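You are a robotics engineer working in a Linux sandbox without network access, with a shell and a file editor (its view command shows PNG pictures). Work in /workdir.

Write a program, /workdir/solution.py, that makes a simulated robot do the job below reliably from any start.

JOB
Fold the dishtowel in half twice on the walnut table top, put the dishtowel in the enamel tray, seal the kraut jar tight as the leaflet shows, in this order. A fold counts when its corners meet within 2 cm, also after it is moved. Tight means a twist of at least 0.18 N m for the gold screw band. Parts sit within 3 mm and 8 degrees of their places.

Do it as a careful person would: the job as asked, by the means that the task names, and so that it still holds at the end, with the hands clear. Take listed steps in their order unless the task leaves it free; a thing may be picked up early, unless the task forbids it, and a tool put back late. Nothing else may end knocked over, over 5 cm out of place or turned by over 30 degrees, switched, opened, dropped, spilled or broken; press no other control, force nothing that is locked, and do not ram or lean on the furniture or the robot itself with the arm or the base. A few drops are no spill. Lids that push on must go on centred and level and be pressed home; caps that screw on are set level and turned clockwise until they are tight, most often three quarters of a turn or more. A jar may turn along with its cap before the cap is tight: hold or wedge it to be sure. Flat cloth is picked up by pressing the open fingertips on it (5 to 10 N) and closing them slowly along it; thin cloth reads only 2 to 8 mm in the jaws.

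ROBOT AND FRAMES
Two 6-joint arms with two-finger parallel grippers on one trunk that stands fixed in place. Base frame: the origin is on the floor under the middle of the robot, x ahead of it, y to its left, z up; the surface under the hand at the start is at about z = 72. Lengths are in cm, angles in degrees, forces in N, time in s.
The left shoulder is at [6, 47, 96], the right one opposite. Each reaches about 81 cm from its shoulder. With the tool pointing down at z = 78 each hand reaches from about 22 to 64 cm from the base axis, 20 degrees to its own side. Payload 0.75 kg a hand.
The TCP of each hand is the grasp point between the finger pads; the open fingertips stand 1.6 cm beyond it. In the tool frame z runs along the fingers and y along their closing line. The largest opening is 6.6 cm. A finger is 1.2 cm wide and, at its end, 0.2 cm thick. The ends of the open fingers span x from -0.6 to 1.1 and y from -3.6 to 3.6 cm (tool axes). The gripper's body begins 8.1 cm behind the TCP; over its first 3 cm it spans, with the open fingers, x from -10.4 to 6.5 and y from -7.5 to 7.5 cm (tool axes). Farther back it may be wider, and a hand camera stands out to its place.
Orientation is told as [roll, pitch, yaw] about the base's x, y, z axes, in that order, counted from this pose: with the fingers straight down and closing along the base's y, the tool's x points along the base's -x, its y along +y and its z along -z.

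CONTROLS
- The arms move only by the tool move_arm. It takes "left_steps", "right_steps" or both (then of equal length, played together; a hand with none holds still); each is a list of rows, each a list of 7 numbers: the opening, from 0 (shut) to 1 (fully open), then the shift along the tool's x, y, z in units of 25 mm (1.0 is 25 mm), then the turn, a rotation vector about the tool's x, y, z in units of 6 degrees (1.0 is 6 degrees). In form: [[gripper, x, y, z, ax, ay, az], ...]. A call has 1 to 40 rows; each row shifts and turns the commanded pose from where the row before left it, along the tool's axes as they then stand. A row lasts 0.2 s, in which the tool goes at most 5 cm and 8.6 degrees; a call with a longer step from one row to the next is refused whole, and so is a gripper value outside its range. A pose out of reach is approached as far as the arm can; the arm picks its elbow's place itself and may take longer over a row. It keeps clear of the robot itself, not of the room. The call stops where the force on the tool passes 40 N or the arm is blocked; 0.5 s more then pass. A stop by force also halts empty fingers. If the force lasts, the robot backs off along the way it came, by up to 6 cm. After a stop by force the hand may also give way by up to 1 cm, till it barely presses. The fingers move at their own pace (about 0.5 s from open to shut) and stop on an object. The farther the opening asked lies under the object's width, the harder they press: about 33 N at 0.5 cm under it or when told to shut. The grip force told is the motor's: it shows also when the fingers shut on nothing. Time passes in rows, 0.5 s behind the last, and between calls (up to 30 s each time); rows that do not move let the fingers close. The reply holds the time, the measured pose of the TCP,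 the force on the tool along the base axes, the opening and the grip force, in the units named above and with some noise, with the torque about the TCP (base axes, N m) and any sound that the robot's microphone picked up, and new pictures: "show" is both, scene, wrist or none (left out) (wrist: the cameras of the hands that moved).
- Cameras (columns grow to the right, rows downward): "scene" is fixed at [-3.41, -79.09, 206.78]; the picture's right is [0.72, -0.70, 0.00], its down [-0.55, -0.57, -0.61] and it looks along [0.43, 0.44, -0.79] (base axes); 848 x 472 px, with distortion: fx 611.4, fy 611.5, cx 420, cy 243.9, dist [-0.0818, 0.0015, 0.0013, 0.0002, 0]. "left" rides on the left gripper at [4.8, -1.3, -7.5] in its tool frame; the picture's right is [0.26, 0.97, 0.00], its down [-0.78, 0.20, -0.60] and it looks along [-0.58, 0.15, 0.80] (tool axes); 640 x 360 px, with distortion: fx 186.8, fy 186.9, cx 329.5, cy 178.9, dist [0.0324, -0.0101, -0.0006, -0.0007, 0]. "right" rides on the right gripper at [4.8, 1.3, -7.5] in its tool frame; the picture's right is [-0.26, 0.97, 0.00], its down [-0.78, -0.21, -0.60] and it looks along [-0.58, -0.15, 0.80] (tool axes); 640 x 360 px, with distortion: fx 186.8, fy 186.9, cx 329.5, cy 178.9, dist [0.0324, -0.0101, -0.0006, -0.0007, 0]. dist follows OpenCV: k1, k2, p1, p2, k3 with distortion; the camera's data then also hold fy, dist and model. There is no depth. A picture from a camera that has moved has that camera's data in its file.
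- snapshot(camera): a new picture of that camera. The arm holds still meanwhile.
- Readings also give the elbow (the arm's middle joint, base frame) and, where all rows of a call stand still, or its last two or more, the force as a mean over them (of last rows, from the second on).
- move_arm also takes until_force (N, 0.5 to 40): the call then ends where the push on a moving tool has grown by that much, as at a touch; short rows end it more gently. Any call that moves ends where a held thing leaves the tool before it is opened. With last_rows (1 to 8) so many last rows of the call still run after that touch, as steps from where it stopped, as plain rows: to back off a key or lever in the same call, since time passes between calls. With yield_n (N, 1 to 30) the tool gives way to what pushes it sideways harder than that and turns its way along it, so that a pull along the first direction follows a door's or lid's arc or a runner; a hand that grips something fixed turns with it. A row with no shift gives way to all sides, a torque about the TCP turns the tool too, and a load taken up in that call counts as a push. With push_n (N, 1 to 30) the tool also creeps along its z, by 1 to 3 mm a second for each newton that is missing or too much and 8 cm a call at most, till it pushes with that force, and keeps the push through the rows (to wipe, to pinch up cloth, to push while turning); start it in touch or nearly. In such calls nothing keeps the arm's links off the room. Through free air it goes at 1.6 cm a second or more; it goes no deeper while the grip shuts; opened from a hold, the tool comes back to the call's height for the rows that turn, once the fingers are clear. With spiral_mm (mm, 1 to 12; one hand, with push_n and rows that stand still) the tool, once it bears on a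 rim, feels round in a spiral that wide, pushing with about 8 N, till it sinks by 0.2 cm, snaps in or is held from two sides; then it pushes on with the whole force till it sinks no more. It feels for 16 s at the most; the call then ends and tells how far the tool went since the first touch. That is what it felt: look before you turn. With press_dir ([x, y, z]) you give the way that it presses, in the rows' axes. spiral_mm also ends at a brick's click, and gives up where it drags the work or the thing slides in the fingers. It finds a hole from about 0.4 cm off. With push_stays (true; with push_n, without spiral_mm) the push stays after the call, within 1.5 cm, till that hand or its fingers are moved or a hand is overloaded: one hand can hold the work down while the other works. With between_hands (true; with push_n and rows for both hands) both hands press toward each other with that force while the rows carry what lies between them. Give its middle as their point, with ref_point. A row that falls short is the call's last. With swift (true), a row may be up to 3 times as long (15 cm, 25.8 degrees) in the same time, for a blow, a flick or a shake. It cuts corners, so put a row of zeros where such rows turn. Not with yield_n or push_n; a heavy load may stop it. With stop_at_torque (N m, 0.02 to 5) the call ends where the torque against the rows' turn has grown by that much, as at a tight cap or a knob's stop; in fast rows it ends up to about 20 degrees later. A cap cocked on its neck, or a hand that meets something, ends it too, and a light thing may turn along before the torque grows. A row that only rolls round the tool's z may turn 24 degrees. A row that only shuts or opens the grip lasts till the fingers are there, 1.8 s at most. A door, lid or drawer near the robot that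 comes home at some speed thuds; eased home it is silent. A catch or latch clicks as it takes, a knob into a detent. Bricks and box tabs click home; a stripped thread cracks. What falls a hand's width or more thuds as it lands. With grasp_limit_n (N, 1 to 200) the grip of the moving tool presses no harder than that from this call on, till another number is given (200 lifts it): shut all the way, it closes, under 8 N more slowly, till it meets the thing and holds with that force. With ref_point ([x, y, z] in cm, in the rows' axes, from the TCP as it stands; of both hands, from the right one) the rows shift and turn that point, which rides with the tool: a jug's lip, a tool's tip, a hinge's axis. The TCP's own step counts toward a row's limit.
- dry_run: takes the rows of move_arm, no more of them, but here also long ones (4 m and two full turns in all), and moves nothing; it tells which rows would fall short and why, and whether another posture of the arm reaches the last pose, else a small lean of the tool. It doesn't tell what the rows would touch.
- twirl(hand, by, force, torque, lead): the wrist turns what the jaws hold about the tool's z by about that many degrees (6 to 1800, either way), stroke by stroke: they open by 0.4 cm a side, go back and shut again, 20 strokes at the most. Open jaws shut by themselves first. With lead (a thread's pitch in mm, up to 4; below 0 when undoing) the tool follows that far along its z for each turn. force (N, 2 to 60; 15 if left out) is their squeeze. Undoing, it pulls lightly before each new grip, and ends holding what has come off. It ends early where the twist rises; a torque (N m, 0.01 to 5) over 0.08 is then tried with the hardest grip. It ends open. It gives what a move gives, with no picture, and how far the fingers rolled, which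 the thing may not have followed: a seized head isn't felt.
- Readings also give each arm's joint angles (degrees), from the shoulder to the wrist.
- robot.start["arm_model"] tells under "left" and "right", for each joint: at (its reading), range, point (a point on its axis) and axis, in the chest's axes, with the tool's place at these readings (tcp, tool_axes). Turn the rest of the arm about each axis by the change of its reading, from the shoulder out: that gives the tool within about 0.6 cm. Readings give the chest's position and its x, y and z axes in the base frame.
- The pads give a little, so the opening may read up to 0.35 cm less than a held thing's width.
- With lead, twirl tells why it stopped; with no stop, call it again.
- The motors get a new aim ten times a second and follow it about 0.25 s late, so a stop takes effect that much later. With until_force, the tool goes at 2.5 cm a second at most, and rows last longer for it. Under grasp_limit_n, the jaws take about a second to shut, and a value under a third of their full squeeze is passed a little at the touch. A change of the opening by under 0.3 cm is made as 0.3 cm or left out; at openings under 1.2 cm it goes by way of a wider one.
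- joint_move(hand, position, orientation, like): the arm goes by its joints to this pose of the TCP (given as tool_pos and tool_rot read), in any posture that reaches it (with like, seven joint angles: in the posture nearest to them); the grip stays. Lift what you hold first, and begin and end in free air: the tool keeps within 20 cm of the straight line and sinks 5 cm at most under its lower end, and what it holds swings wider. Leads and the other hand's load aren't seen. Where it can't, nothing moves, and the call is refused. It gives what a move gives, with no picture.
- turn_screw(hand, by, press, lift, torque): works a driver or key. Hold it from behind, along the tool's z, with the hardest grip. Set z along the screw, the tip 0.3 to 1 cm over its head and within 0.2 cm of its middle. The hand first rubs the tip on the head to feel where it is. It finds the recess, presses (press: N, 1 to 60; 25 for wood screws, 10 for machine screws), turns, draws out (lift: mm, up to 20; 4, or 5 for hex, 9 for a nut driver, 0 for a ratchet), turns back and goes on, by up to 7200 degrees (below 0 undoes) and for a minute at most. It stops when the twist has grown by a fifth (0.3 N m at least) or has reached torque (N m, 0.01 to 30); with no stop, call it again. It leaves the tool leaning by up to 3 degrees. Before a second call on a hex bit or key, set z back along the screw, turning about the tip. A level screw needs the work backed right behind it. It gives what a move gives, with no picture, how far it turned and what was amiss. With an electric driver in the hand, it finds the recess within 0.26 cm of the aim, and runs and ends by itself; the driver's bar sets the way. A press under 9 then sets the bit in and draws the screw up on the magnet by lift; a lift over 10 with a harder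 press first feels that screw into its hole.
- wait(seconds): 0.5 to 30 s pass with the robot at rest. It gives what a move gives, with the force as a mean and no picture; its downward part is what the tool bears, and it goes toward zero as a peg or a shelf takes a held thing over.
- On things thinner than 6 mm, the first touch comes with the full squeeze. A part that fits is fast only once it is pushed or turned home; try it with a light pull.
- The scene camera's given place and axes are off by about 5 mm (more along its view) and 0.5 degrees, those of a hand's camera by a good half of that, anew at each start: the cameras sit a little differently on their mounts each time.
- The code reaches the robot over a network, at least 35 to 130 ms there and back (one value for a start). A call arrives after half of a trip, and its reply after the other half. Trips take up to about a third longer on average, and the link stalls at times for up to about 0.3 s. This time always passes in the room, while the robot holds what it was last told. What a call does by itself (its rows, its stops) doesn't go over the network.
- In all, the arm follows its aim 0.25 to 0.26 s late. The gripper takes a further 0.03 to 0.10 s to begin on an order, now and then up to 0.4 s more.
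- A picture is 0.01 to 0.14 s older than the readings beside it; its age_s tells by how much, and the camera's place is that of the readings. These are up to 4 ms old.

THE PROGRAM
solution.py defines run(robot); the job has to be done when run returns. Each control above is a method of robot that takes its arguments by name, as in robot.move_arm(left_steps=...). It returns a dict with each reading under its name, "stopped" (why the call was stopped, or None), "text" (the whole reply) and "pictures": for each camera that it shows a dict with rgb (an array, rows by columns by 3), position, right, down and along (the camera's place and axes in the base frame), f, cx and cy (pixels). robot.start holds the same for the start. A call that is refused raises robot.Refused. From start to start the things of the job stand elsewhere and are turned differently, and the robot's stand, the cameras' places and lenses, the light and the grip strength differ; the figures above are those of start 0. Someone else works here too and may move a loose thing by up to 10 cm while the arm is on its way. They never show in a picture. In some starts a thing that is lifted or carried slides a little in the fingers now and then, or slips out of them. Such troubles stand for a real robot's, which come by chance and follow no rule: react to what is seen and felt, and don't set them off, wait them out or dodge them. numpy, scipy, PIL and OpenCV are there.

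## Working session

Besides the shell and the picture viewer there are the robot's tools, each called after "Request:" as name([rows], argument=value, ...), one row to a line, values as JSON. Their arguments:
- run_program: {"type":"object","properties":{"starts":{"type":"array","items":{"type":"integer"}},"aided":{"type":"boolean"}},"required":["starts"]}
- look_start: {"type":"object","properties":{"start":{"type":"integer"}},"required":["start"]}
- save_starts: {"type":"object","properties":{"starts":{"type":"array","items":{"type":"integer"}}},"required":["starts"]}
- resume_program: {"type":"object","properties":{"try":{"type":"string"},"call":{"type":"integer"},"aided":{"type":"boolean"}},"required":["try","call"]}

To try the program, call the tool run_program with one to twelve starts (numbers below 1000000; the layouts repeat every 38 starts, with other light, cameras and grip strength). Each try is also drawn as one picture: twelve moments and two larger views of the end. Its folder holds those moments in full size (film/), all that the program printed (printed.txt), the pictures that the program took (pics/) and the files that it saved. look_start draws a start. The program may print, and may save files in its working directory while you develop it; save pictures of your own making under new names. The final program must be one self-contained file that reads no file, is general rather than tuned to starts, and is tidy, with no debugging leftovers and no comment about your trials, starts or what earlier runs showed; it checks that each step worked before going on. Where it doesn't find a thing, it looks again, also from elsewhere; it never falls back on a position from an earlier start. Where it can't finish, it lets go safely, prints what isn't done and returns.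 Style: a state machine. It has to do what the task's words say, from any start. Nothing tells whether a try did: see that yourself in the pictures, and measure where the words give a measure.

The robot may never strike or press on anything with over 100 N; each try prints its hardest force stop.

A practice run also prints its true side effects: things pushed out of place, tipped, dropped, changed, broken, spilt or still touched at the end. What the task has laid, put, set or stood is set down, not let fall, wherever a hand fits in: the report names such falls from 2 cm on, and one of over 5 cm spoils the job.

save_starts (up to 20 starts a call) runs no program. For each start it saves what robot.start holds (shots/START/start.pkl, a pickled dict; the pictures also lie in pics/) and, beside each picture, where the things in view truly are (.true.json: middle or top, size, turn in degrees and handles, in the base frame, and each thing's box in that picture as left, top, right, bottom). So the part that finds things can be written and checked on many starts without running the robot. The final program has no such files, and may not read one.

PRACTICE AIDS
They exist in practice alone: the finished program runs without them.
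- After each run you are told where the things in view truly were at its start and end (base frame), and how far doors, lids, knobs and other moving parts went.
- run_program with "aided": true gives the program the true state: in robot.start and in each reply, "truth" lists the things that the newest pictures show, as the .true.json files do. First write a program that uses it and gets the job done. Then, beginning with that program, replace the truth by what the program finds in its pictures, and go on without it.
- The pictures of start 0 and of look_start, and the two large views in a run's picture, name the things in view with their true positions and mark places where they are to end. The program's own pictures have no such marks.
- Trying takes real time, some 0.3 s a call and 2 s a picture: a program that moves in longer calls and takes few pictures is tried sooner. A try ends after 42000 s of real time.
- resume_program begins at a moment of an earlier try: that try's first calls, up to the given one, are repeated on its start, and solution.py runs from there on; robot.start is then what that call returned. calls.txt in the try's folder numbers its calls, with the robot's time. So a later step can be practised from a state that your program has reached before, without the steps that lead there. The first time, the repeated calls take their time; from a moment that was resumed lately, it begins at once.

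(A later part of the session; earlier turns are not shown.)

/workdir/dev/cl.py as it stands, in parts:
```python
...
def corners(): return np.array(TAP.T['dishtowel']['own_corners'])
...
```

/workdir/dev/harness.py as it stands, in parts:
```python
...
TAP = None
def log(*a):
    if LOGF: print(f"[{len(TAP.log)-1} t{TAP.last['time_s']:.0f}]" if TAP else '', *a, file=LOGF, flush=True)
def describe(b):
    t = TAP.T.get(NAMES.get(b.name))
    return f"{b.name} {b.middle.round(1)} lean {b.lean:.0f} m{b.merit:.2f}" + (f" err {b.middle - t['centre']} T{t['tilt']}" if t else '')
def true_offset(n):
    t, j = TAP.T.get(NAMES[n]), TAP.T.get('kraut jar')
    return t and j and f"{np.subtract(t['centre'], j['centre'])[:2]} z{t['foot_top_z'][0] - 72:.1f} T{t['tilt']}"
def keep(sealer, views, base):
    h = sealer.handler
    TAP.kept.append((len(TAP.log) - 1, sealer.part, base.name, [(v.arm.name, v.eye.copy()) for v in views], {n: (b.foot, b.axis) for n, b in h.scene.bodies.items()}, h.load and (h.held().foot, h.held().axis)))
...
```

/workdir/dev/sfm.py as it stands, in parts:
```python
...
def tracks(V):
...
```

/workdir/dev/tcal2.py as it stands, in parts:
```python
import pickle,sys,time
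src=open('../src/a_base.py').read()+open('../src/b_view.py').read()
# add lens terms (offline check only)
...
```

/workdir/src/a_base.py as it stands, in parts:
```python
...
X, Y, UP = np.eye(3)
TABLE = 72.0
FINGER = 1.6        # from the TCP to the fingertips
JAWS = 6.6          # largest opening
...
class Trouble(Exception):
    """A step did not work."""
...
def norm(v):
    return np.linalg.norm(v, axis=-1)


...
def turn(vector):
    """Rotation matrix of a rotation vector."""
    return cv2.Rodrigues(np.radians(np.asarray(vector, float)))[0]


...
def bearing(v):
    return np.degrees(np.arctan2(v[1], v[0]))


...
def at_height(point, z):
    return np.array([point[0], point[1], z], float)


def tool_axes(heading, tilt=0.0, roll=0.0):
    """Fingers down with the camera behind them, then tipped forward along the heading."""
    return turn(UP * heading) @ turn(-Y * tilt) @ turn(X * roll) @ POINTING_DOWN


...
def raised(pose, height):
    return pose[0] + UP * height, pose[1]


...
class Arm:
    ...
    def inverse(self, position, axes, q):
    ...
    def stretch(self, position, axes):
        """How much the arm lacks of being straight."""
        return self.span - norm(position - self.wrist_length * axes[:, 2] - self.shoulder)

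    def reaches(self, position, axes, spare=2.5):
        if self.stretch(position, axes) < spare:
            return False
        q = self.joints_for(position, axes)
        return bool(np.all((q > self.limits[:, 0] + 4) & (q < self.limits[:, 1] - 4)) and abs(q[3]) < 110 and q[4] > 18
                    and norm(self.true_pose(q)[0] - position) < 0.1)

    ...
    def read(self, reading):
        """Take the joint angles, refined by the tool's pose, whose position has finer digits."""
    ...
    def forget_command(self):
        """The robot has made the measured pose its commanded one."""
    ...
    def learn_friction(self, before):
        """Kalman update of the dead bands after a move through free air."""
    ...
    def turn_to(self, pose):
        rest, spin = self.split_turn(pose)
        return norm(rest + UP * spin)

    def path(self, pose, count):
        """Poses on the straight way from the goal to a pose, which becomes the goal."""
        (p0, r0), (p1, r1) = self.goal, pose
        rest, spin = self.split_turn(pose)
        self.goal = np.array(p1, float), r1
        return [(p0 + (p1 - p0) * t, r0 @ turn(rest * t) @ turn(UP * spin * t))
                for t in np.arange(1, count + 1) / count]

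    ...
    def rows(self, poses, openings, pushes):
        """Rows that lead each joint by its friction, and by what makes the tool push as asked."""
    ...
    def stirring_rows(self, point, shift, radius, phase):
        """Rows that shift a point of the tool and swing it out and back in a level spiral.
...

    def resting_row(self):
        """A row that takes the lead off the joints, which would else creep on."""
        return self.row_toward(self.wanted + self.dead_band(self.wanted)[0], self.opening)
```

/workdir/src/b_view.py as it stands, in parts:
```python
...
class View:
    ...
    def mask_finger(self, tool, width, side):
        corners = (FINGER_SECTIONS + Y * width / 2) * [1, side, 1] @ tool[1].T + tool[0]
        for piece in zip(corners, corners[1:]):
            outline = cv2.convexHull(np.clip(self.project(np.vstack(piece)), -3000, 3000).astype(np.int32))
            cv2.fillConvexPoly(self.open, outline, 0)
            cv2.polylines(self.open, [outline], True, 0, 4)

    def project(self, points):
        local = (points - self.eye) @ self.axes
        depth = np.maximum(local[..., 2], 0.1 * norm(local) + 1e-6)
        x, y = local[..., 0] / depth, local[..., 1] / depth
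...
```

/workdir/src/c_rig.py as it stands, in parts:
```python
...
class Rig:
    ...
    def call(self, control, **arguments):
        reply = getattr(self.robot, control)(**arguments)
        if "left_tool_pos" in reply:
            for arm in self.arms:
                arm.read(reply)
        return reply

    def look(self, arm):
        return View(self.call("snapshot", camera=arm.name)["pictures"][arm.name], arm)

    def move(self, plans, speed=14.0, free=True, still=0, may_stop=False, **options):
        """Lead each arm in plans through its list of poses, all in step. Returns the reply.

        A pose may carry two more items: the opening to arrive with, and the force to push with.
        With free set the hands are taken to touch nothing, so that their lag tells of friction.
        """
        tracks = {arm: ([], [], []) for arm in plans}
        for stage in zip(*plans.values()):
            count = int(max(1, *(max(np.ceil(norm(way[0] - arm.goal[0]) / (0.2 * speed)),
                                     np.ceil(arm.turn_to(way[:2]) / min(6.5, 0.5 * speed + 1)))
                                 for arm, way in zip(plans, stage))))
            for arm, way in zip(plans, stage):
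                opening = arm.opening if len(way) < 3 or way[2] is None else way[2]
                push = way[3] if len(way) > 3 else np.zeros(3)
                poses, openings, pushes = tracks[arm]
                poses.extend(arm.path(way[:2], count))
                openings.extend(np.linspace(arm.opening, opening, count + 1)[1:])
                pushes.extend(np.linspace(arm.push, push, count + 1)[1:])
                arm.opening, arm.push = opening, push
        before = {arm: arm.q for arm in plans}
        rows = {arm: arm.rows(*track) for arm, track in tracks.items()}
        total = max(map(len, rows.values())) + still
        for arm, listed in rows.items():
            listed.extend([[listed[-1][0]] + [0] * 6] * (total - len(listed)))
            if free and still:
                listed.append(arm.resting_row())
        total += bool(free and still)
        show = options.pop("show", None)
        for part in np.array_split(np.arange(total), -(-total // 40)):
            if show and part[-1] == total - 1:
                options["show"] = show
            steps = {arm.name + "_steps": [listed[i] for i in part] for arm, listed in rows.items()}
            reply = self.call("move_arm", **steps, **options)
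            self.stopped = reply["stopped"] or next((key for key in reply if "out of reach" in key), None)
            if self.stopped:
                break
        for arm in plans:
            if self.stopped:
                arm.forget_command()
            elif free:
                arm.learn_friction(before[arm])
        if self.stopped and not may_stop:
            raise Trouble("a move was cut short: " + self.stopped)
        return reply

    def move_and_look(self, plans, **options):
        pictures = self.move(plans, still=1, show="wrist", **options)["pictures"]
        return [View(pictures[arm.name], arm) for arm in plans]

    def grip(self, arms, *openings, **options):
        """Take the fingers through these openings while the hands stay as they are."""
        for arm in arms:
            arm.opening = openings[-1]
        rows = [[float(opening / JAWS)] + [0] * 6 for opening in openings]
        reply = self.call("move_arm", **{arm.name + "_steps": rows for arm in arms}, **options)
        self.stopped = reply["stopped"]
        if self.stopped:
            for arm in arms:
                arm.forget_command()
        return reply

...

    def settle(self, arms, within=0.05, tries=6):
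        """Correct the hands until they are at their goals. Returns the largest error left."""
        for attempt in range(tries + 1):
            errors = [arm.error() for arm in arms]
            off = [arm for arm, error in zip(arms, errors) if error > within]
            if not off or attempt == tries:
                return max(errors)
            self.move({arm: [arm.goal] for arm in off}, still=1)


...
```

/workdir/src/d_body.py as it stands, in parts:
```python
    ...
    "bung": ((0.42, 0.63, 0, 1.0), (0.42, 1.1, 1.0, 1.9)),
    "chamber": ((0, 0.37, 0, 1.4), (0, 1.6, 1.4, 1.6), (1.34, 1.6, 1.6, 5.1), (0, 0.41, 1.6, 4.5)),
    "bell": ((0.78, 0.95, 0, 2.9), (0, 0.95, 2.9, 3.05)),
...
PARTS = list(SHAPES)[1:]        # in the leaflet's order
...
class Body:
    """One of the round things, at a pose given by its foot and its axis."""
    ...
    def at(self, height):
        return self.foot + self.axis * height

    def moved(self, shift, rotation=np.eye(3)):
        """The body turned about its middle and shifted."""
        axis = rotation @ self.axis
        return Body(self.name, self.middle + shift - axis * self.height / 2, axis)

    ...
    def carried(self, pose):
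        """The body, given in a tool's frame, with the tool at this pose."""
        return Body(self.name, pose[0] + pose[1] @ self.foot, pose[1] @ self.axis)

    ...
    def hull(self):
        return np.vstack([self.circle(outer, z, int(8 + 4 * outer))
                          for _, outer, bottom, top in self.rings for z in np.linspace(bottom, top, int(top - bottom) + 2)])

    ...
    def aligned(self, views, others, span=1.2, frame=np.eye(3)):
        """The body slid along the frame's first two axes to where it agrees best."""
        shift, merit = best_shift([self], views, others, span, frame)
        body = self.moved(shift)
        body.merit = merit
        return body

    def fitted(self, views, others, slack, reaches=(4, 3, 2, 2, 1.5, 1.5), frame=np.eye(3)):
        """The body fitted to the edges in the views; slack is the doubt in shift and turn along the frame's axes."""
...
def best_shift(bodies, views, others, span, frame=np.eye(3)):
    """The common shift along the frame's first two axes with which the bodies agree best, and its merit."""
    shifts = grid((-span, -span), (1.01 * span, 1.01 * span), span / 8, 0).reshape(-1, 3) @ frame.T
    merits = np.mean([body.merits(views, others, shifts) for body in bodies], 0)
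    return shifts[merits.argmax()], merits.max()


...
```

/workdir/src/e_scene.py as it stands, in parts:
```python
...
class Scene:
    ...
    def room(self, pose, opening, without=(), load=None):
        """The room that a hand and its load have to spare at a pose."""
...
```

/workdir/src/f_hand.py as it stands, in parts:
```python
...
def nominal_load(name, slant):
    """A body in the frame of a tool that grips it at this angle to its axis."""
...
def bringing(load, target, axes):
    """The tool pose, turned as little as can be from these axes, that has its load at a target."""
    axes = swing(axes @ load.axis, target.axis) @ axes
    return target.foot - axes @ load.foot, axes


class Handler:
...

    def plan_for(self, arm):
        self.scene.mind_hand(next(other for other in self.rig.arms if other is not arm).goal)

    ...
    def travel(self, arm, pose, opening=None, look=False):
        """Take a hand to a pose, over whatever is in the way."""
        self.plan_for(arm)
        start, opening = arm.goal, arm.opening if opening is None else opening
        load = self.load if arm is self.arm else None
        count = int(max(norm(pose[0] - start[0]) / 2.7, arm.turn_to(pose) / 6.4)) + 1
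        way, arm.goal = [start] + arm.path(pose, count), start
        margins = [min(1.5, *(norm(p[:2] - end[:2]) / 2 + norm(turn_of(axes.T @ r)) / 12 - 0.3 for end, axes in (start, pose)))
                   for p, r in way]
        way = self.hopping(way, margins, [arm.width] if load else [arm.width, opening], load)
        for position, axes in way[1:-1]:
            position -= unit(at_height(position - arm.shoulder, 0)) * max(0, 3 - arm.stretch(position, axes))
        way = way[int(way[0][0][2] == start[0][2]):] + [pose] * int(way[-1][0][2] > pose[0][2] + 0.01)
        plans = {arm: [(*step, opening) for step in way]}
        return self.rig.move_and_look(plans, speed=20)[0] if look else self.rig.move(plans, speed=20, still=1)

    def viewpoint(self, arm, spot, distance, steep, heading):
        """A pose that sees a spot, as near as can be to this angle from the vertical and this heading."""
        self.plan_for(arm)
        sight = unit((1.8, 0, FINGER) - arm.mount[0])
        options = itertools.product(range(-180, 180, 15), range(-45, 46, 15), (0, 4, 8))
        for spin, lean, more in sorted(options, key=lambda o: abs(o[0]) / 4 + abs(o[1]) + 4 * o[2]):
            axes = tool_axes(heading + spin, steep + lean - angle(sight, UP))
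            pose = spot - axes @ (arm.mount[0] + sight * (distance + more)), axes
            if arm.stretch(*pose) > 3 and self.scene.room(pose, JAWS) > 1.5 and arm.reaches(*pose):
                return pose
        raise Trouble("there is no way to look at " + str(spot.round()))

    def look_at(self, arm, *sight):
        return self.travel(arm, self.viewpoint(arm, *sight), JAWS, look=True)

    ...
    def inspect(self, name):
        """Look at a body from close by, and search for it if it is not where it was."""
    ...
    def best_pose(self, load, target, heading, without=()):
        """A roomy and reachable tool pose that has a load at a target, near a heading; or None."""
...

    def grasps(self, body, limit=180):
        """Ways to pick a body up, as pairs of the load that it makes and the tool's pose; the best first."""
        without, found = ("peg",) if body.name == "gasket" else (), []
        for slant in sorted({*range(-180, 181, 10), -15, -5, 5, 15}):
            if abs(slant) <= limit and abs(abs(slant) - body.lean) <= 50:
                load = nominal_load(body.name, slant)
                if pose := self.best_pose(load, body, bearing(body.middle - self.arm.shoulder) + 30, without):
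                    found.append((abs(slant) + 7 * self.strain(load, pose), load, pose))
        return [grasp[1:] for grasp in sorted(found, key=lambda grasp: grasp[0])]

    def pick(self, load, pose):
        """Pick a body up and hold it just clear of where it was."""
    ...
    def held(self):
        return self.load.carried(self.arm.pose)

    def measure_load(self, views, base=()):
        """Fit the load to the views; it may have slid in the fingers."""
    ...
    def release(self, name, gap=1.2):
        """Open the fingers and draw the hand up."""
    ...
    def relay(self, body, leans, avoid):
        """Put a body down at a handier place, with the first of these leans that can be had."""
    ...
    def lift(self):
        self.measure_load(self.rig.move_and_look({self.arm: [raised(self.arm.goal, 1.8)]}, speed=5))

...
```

```bash
cd /workdir
python - <<'E'
def sub(f,a,b,n=1):
    s=open(f).read(); assert a in s,(f,a); open(f,'w').write(s.replace(a,b) if n==0 else s.replace(a,b,n))
sub('src/a_base.py','''    def resting_row(self):''','''    def rolling_rows(self, degrees, pace):
        """Rows that turn the last joint alone, clockwise as seen from behind the hand."""
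        count, spin = int(np.ceil(abs(degrees) / pace)), turn(UP * degrees)
        self.command, self.goal = (self.command[0], self.command[1] @ spin), (self.goal[0], self.goal[1] @ spin)
        self.aim = self.inverse(*self.command, self.aim + np.eye(6)[5] * self.hand * degrees)
        return [[float(self.opening / JAWS), 0, 0, 0, 0, 0, float(degrees / count / 6)]] * count

    def resting_row(self):''')
c='src/c_rig.py'
s=open(c).read(); i=s.index('    def grip('); j=s.index('    def settle(')
s=s[:i]+'''    def play(self, rows, **options):
        """Play ready-made rows for some arms."""
        reply = self.call("move_arm", **{arm.name + "_steps": listed for arm, listed in rows.items()}, **options)
        self.stopped = reply["stopped"] or next((key for key in reply if "out of reach" in key), None)
        if self.stopped:
            for arm in rows:
                arm.forget_command()
        return reply

    def grip(self, arms, *openings, **options):
        """Take the fingers through these openings while the hands stay as they are."""
        for arm in arms:
            arm.opening = openings[-1]
        return self.play({arm: [[float(opening / JAWS)] + [0] * 6 for opening in openings] for arm in arms}, **options)

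    def roll(self, arm, degrees, pace=20, **options):
        return self.play({arm: arm.rolling_rows(degrees, pace)}, **options)

'''+s[j:]
open(c,'w').write(s)
sub(c,'''            steps = {arm.name + "_steps": [listed[i] for i in part] for arm, listed in rows.items()}
            reply = self.call("move_arm", **steps, **options)
            self.stopped = reply["stopped"] or next((key for key in reply if "out of reach" in key), None)
            if self.stopped:
                break
        for arm in plans:
            if self.stopped:
                arm.forget_command()
            elif free:
                arm.learn_friction(before[arm])
''','''            reply = self.play({arm: [listed[i] for i in part] for arm, listed in rows.items()}, **options)
            if self.stopped:
                break
        if free and not self.stopped:
            for arm in plans:
                arm.learn_friction(before[arm])
''')
sub(c,'''            count = int(max(1, *(max(np.ceil(norm(way[0] - arm.goal[0]) / (0.2 * speed)),
                                     np.ceil(arm.turn_to(way[:2]) / min(6.5, 0.5 * speed + 1)))
                                 for arm, way in zip(plans, stage))))
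            for arm, way in zip(plans, stage):
                opening = arm.opening if len(way) < 3 or way[2] is None else way[2]
                push = way[3] if len(way) > 3 else np.zeros(3)
                poses, openings, pushes = tracks[arm]
                poses.extend(arm.path(way[:2], count))
''','''            stage = [(way[:2], arm.opening if len(way) < 3 or way[2] is None else way[2], way[3] if len(way) > 3 else 0 * UP)
                     for arm, way in zip(plans, stage)]
            count = int(np.ceil(max(max(norm(pose[0] - arm.goal[0]) / (0.2 * speed), norm(push - arm.push) / 4,
                                        arm.turn_to(pose) / min(6.5, 0.5 * speed + 1), 1)
                                    for arm, (pose, _, push) in zip(plans, stage))))
            for arm, (pose, opening, push) in zip(plans, stage):
                poses, openings, pushes = tracks[arm]
                poses.extend(arm.path(pose, count))
''')
d='src/d_body.py'
sub(d,'(1.34, 1.6, 1.6, 5.1), (0, 0.41, 1.6, 4.5))','(1.34, 1.6, 1.6, 5.1), (0, 0.41, 1.6, 4.5))')
f='src/f_hand.py'
sub(f,'''            if arm.stretch(*pose) > 3 and self.scene.room(pose, JAWS) > 1.5 and arm.reaches(*pose):''','''            if arm.stretch(*pose) > 4 and self.scene.room(pose, JAWS, load=self.load_of(arm)) > 1.5 and arm.reaches(*pose):''')
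sub(f,'''        load = self.load if arm is self.arm else None
''','''        load = self.load_of(arm)
''')
sub(f,'''    def plan_for(self, arm):''','''    def load_of(self, arm):
        return self.load if arm is self.arm else None

    def plan_for(self, arm):''')
sub(f,'''self.viewpoint(arm, *sight), JAWS, look=True)''','''self.viewpoint(arm, *sight), None if self.load_of(arm) else JAWS, look=True)''')
sub(f,'''    def grasps(self, body, limit=180):''','''    def grasps(self, body, limit=180, without=("peg",)):''')
sub(f,'''        without, found = ("peg",) if body.name == "gasket" else (), []
''','''        found = []
''')
E
cat > src/g_seal.py <<'E'


# ---------------------------------------------------------------- sealing the jar

SEATS = {       # what a part goes on, the height over that one's foot where it enters, how far it is led in, where it ends
    "weight": ("jar", 11.5, 2.3, 9.2), "gasket": ("jar", 11.5, 0, 11.2), "lid": ("jar", 11.5, 0, 11.15),
    "band": ("lid", 0.9, 1.0, -0.75), "bung": ("lid", 2.0, 1.0, 1.0), "chamber": ("bung", 1.9, 1.5, 0.35),
    "bell": ("chamber", 5.1, 2.1, 2.3), "cap": ("chamber", 5.1, 0.6, 4.3),
}
TIGHT = 0.24        # N m, with a margin over what the leaflet asks for


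class Sealer:
    """Fits the parts to the jar with the left hand, while the right hand's camera watches from the side."""

    def __init__(self, handler):
        self.handler, self.rig, self.scene, self.arm = handler, handler.rig, handler.scene, handler.arm
        self.stack = ["jar"]                # the jar and what is fitted to it
        self.side_shift = np.zeros(3)       # by how much the two arms disagree at the jar
        self.turned, self.idle_twist = 0, None

    @property
    def part(self):
        return PARTS[len(self.stack) - 1]

    def landmarks(self):
        return [self.scene.bodies[name] for name in self.stack if name not in ("weight", "bell")]

    def occluders(self):
        return self.scene.others() + ([self.handler.held()] if self.handler.load else [])

    def shift_stack(self, shift):
        for name in {*self.stack, *PARTS[len(self.stack) - 1:][:1]} & set(self.scene.bodies):
            if name in self.stack or self.scene.bodies[name].foot[2] > TABLE + 8:
                self.scene.bodies[name] = self.scene.bodies[name].moved(shift)

    def target(self, height):
        return Body(self.part, self.scene.bodies[SEATS[self.part][0]].at(height))

    def height(self):
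        return self.handler.held().foot[2] - self.target(0).foot[2]

    def holding(self, height):
        return bringing(self.handler.load, self.target(height), self.arm.goal[1])

    def upright(self, point, spin):
        """The pose of a vertical tool with its fingertips at a point."""
        return point + UP * FINGER, tool_axes(bearing(point - self.arm.shoulder) + spin)

    def take_post(self, distance):
        right, spot = self.rig.right, self.scene.bodies["jar"].at(13)
        pose = self.handler.viewpoint(right, spot, distance, 76, bearing(spot - right.shoulder) + 25)
        if norm(pose[0] - right.goal[0]) > 2:
            self.handler.travel(right, pose, JAWS)

    def look_down(self):
        """Two views from opposite sides, in which the camera's own errors cancel."""
        jar, load = self.scene.bodies["jar"], self.handler.load
        top = max(body.at(body.height)[2] for body in self.scene.others() if norm((body.foot - jar.foot)[:2]) < 3)
        pose = self.upright(at_height(jar.foot, top + 3.4 + (load.foot[2] - FINGER if load else 0)), 60)
        views = [self.handler.travel(self.arm, pose, None if load else JAWS, look=True)]
        self.rig.roll(self.arm, 180)
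        views.append(self.rig.look(self.arm))
        self.rig.roll(self.arm, -180)
        for view in views * bool(load):
            view.mask(load.carried(view.tool).hull())
        return views

    def locate(self):
        """Find out exactly where the jar and what is on it stand. Returns the views."""
        for _ in range(3):
            before, views = self.scene.bodies["jar"], self.look_down()
            for span in (3.2, 0.6, 0.15):
                shift, merit = best_shift(self.landmarks(), views, self.scene.others(), span)
                self.shift_stack(shift)
            jar = self.scene.bodies["jar"]
            log('locate', jar.foot - before.foot, round(merit, 2), describe(jar)) #DEV
            if merit < 0.3:
                try:
                    before = self.handler.inspect("jar")
                finally:
                    found, self.scene.bodies["jar"] = self.scene.bodies.get("jar", jar), jar
                    self.shift_stack(at_height(found.foot - jar.foot, 0))
            elif norm(jar.foot - before.foot) < 1.0:
                for body in self.landmarks()[-2:]:
                    lean = 3 if body.name == "chamber" else 0.1
                    self.scene.bodies[body.name] = body.fitted(views, self.scene.others(), (0.2, 0.2, 0.03, lean, lean, 0.1), (2, 2, 1.5))
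                return views
        raise Trouble("the jar does not keep its place")

    def side_view(self):
        """The right hand's view, made to agree with the left hand on where the jar is."""
        self.take_post(25)
        side = self.rig.look(self.rig.right)
        side.eye = side.eye + self.side_shift
        side.mask_finger(self.arm.pose, self.arm.width, np.sign((side.eye - self.arm.pose[0]) @ self.arm.pose[1][:, 1]))
        for span in (0.6, 0.12):
            shift, merit = best_shift(self.landmarks(), [side], self.occluders(), span, side.axes)
            side.eye, self.side_shift = side.eye - shift, self.side_shift - shift
        log('side', self.side_shift, round(merit, 2)) #DEV
        return side

    def fetch(self):
        handler, name = self.handler, self.part
        self.take_post(36)
        for _ in range(3):
            body = self.scene.bodies.get(name)
            on_jar = body and body.foot[2] > TABLE + 8
            body = body if on_jar else handler.inspect(name)
            log('inspected', describe(body)) #DEV
            limit = {"weight": 0, "band": 0, "gasket": 40, "chamber": 60}.get(name, 60 if body.lean > 30 else 20)
            heading = bearing(self.target(0).foot - self.arm.shoulder) + (155 if name == "band" else 40)
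            for load, pose in handler.grasps(body, limit, self.stack if on_jar else ("peg",) * (name == "gasket")):
                if over := handler.best_pose(load, self.target(SEATS[name][1]), heading, self.stack):
                    handler.pick(load, pose)
                    handler.lift()
                    return handler.travel(self.arm, bringing(handler.load, self.target(SEATS[name][1] + 1.6), over[1]))
            handler.relay(body, (0, 90) if body.lean < 120 else (90, 100), self.scene.bodies["jar"].foot)
        raise Trouble(f"the {name} cannot be taken as it lies")

    def line_up(self, afresh):
        """Hold the part just over its place, having made sure that the jar is still there."""
        rig, arm, handler, entry = self.rig, self.arm, self.handler, SEATS[self.part][1]
        axes = arm.goal[1]
        for _ in range(2):
            if afresh:
                self.locate()
                handler.travel(arm, bringing(handler.load, self.target(entry + 1.6), axes))
            self.take_post(25)
            above = rig.move_and_look({arm: [self.holding(entry + 0.8)]}, speed=4)[0]
            shift, merit = best_shift(self.landmarks(), [above], self.occluders(), 1.2)
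            before, side = self.side_shift, self.side_view()
            log('still there', shift, round(merit, 2), self.side_shift - before) #DEV
            keep(self, [above, side], self.scene.bodies[SEATS[self.part][0]]) #DEV
            if afresh or (norm(shift) < 0.45 and merit > 0.15 and norm(self.side_shift - before) < 0.3):
                break
            afresh = True
        handler.measure_load([above, side])
        rig.move({arm: [self.holding(entry + 0.25)]}, speed=3, still=1)
        rig.settle([arm], 0.05, 4)

    def insert(self):
        """Lower the part onto its place and stir it about until it sinks in."""
        rig, arm, handler = self.rig, self.arm, self.handler
        _, entry, depth, _ = SEATS[self.part]
        st = lambda tag: log(tag, handler.held().foot - self.target(entry).foot, arm.force, true_offset(self.part)) #DEV
        st('over') #DEV
        pose = self.holding(entry - min(depth, 0.25))
        rig.move({arm: [pose, (*pose, None, -UP * 1.5 * bool(depth))]}, speed=2, free=False, still=2)
        st('down') #DEV
        if not depth:
            return
        for k, radius in enumerate(np.linspace(0.25, 0.7, 7)):
            if self.height() < entry - 0.2:
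                break
            foot = handler.held().foot
            rig.play({arm: arm.stirring_rows(foot, 0.7 * at_height(self.target(0).foot - foot, 0), radius, 137 * k)})
            st(f'stir {radius:.2f}') #DEV
        if self.height() < entry - 0.2:
            pose = at_height(arm.pose[0], self.holding(entry - depth)[0][2]), arm.goal[1]
            rig.move({arm: [pose, (*pose, None, -UP * (1.5 if self.part in ("weight", "bell") else 4))]}, speed=2, free=False, still=2)
            st('sunk') #DEV
        if self.height() > entry - max(0.3, depth - 0.45):
            raise Trouble(f"the {self.part} does not go in")

    def let_go(self):
        """Release the part, which is then taken to lie in its place."""
        off = at_height(self.handler.held().foot - self.target(0).foot, 0)
        self.rig.move({self.arm: [(self.arm.pose[0], self.arm.goal[1])]}, speed=2, free=False, still=1)
        self.handler.release(self.part, 0.6 if self.part == "weight" else 1.2)
        if self.part == "band":
            self.shift_stack(off)
        self.scene.bodies[self.part] = self.target(SEATS[self.part][3])
        log('let go', true_offset(self.part)) #DEV

    def twist(self, degrees, pace, push):
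        """Turn the band while pressing the jar to the table. Returns the twist beyond that of running free."""
        rig, arm = self.rig, self.arm
        rig.move({arm: [(arm.pose[0] - 0.2 * UP, arm.goal[1], None, -UP * push)]}, speed=2, free=False, still=1, may_stop=True)
        before, height = arm.q[5], arm.pose[0][2]
        rig.roll(arm, degrees, pace, stop_at_torque=TIGHT + 0.1)
        self.turned += abs(arm.q[5] - before)
        if self.idle_twist is None:
            self.idle_twist = np.clip(arm.torque[2], 0.05, 0.2)
        log('twist', degrees, push, round(arm.q[5]), round(arm.pose[0][2] - height, 2), round(self.height(), 2), arm.torque, arm.force, TAP.T['gold screw band']['yaw'], TAP.T['kraut jar']['yaw'], true_offset('band')) #DEV
        if self.height() < -1.55 or arm.width < 5:
            raise Trouble("the fingers have slid on the band")
        return TIGHT if rig.stopped and "torque" in rig.stopped else arm.torque[2] - self.idle_twist

    def screw(self):
        """One stroke of screwing the band on. Returns whether it is tight."""
        rig, arm, handler = self.rig, self.arm, self.handler
        if not handler.load:
            band = self.scene.bodies["band"]
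            self.scene.bodies["band"] = band = band.moved(UP * max(0.6 - self.turned / 850, 0))
            rig.roll(arm, min(arm.q[5] - 155, -1))
            handler.pick(nominal_load("band", 0), self.upright(band.at(0.5), 155))
            self.shift_stack(at_height(handler.held().foot - self.target(0).foot, 0))
        tight = False
        while arm.q[5] > -140 and not tight:
            if self.twist(min(arm.q[5] + 160, 60 if self.turned > 300 else 110), 15, 6) > 0.09 or self.turned > 620:
                for push in (12, 15, 18):
                    if tight := arm.q[5] > -150 and self.twist(15, 4, push) >= TIGHT:
                        break
        self.let_go()
        return tight and self.turned > 240

    def centre(self):
        """Squeeze the part together with the neck, which is just as wide, so that it drops into place."""
        rig, arm, jar = self.rig, self.arm, self.scene.bodies["jar"]
        rig.move({arm: [(*self.upright(jar.at(14.5), 60), JAWS)]}, still=1)
        for spin in (60, 0, -60):
            rig.move({arm: [self.upright(jar.at(10.4), spin)]}, speed=10, still=1)
            rig.grip([arm], 0, 0, grasp_limit_n=14)
            rig.grip([arm], JAWS)
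        rig.move({arm: [raised(arm.goal, 4)]}, speed=10)
        log('centred', true_offset(self.part)) #DEV

    def press_home(self, body, most):
        """Push a part in with the fingertips on its top. Returns whether it was heard to snap."""
        rig, arm = self.rig, self.arm
        pose, heard = self.upright(body.at(body.height), 60), False
        rig.move({arm: [(*raised(pose, 3), 1.0 * (body.name != "chamber")), raised(pose, 1.2)]}, speed=8, still=1)
        rig.settle([arm], 0.08, 3)
        for push in range(2, most + 1, 4):
            reply = rig.move({arm: [(*pose, None, -UP * push)]}, speed=3, free=False, still=2, may_stop=True)
            log('push', push, arm.pose[0] - pose[0], arm.force, true_offset(self.part)) #DEV
            if (heard := "heard" in reply) or rig.stopped or arm.force[2] > 34:
                break
        rig.move({arm: [(arm.pose[0], pose[1]), raised(pose, 3)]}, speed=6, free=False)
        return heard

    def examine(self):
        """The part as it is seen to lie on the jar, and how far that is from its place."""
        views = self.locate() + [self.side_view()]
        keep(self, views[1:], self.scene.bodies[SEATS[self.part][0]]) #DEV
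        others, place = self.scene.others(), self.target(SEATS[self.part][3])
        body = place.aligned(views[:2], others, 1.0).aligned(views, others, 0.6, np.eye(3)[:, [2, 0, 1]])
        body = body.fitted(views, others, (0.2, 0.2, 0.2, 3, 3, 3))
        log('examined', body.middle - place.middle, describe(body), true_offset(self.part)) #DEV
        return body, body.middle - place.middle

    def finish(self):
        """Check that the part is in its place, and help it there if it is not."""
        name, home = self.part, self.part != "cap"
        for _ in range(3):
            body, off = self.examine()
            if name != "weight" and body.merit < 0.25:
                del self.scene.bodies[name]
                raise Trouble(f"the {name} is not on the jar")
            placed = name == "weight" or (norm(off[:2]) < (0.4 if name == "bell" else 0.25) and abs(off[2]) < 0.35 and body.lean < 7)
            if placed and home:
                if name != "weight":
                    self.scene.bodies[name] = body if name == "chamber" else Body(name, at_height(body.foot, body.foot[2] - off[2]))
                return self.stack.append(name)
            self.scene.bodies[name] = body
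            if name in ("gasket", "lid"):
                self.centre()
            elif name in ("bung", "chamber", "cap") and norm(off[:2]) < 0.5 and body.lean < 15:
                home = self.press_home(body, 26 if name == "cap" else 6) or home or self.arm.force[2] > 30
            else:
                break
        raise Trouble(f"the {name} does not sit right")
E
python - <<'E'
def sub(f,a,b,n=1):
    s=open(f).read(); assert a in s,(f,a); open(f,'w').write(s.replace(a,b) if n==0 else s.replace(a,b,n))
sub('/workdir/src/b_view.py','''        for piece in zip(corners, corners[1:]):
            outline = cv2.convexHull(np.clip(self.project(np.vstack(piece)), -3000, 3000).astype(np.int32))
            cv2.fillConvexPoly(self.open, outline, 0)
            cv2.polylines(self.open, [outline], True, 0, 4)
''','''        for piece in zip(corners, corners[1:]):
            self.mask(np.vstack(piece))

    def mask(self, points):
        outline = cv2.convexHull(np.clip(self.project(points), -3000, 3000).astype(np.int32))
        cv2.fillConvexPoly(self.open, outline, 0)
        cv2.polylines(self.open, [outline], True, 0, 4)
''')
E
```

```text
(no output)
```

```bash
cd /workdir; ls -la --time-style=full-iso src | cut -c25-; grep -n "def mask\|def play\|def roll\|def load_of" src/*.py
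```

```text
  4096 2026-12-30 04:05:32.849661257 +0000 .
  4096 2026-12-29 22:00:17.446390397 +0000 ..
 13832 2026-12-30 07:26:06.269511369 +0000 a_base.py
 14239 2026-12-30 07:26:06.294095797 +0000 b_view.py
  5378 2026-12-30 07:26:06.270371449 +0000 c_rig.py
 11693 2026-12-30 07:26:06.270503189 +0000 d_body.py
  6709 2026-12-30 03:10:26.206848158 +0000 e_scene.py
 15259 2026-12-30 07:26:06.271193959 +0000 f_hand.py
 14455 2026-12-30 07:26:06.276207169 +0000 g_seal.py
src/a_base.py:303:    def rolling_rows(self, degrees, pace):
src/b_view.py:59:    def mask_finger(self, tool, width, side):
src/b_view.py:64:    def mask(self, points):
src/c_rig.py:68:    def play(self, rows, **options):
src/c_rig.py:83:    def roll(self, arm, degrees, pace=20, **options):
src/f_hand.py:39:    def load_of(self, arm):
```

```bash
cd /workdir; ls; wc -l src/*.py dev/*.py; cat mk.sh
```

```text
dev
mk.sh
ov.py
ov.txt
ov2.py
pics
runs
shots
solution.py
src
start0
v
   312 src/a_base.py
   270 src/b_view.py
   110 src/c_rig.py
   212 src/d_body.py
   131 src/e_scene.py
   260 src/f_hand.py
   263 src/g_seal.py
    18 dev/a3.py
    72 dev/cl.py
    13 dev/cm.py
    12 dev/col.py
    43 dev/data.py
    16 dev/e1.py
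    26 dev/e2.py
    30 dev/e3.py
    28 dev/e4.py
    40 dev/e5.py
    16 dev/e6.py
    15 dev/fing.py
    26 dev/fr.py
    16 dev/fr2.py
    10 dev/fr3.py
    89 dev/geo.py
    57 dev/harness.py
    15 dev/j1.py
    10 dev/j2.py
     8 dev/k2.py
    22 dev/kin.py
    21 dev/kv.py
    17 dev/loc0.py
    77 dev/mock.py
    14 dev/mont.py
    17 dev/ortho.py
    11 dev/ortho2.py
    11 dev/ovl.py
    17 dev/pl.py
     6 dev/recal.py
    29 dev/reg.py
    79 dev/sfm.py
     4 dev/src.py
     9 dev/t.py
    14 dev/tcal.py
    18 dev/tcal2.py
    48 dev/vis0.py
    11 dev/x1.py
    16 dev/x2.py
    21 dev/x3.py
    19 dev/x4.py
    24 dev/x5.py
    29 dev/x6.py
    19 dev/x7.py
    71 dev/xlib.py
    15 dev/y1.py
    35 dev/z1.py
  2792 total
#!/bin/sh
# usage: mk.sh DEVFILE...
cd /workdir; (cat src/[a-y]_*.py; cat dev/harness.py; for f in "$@"; do cat dev/$f.py; done) > solution.py; python -c "import solution"
```

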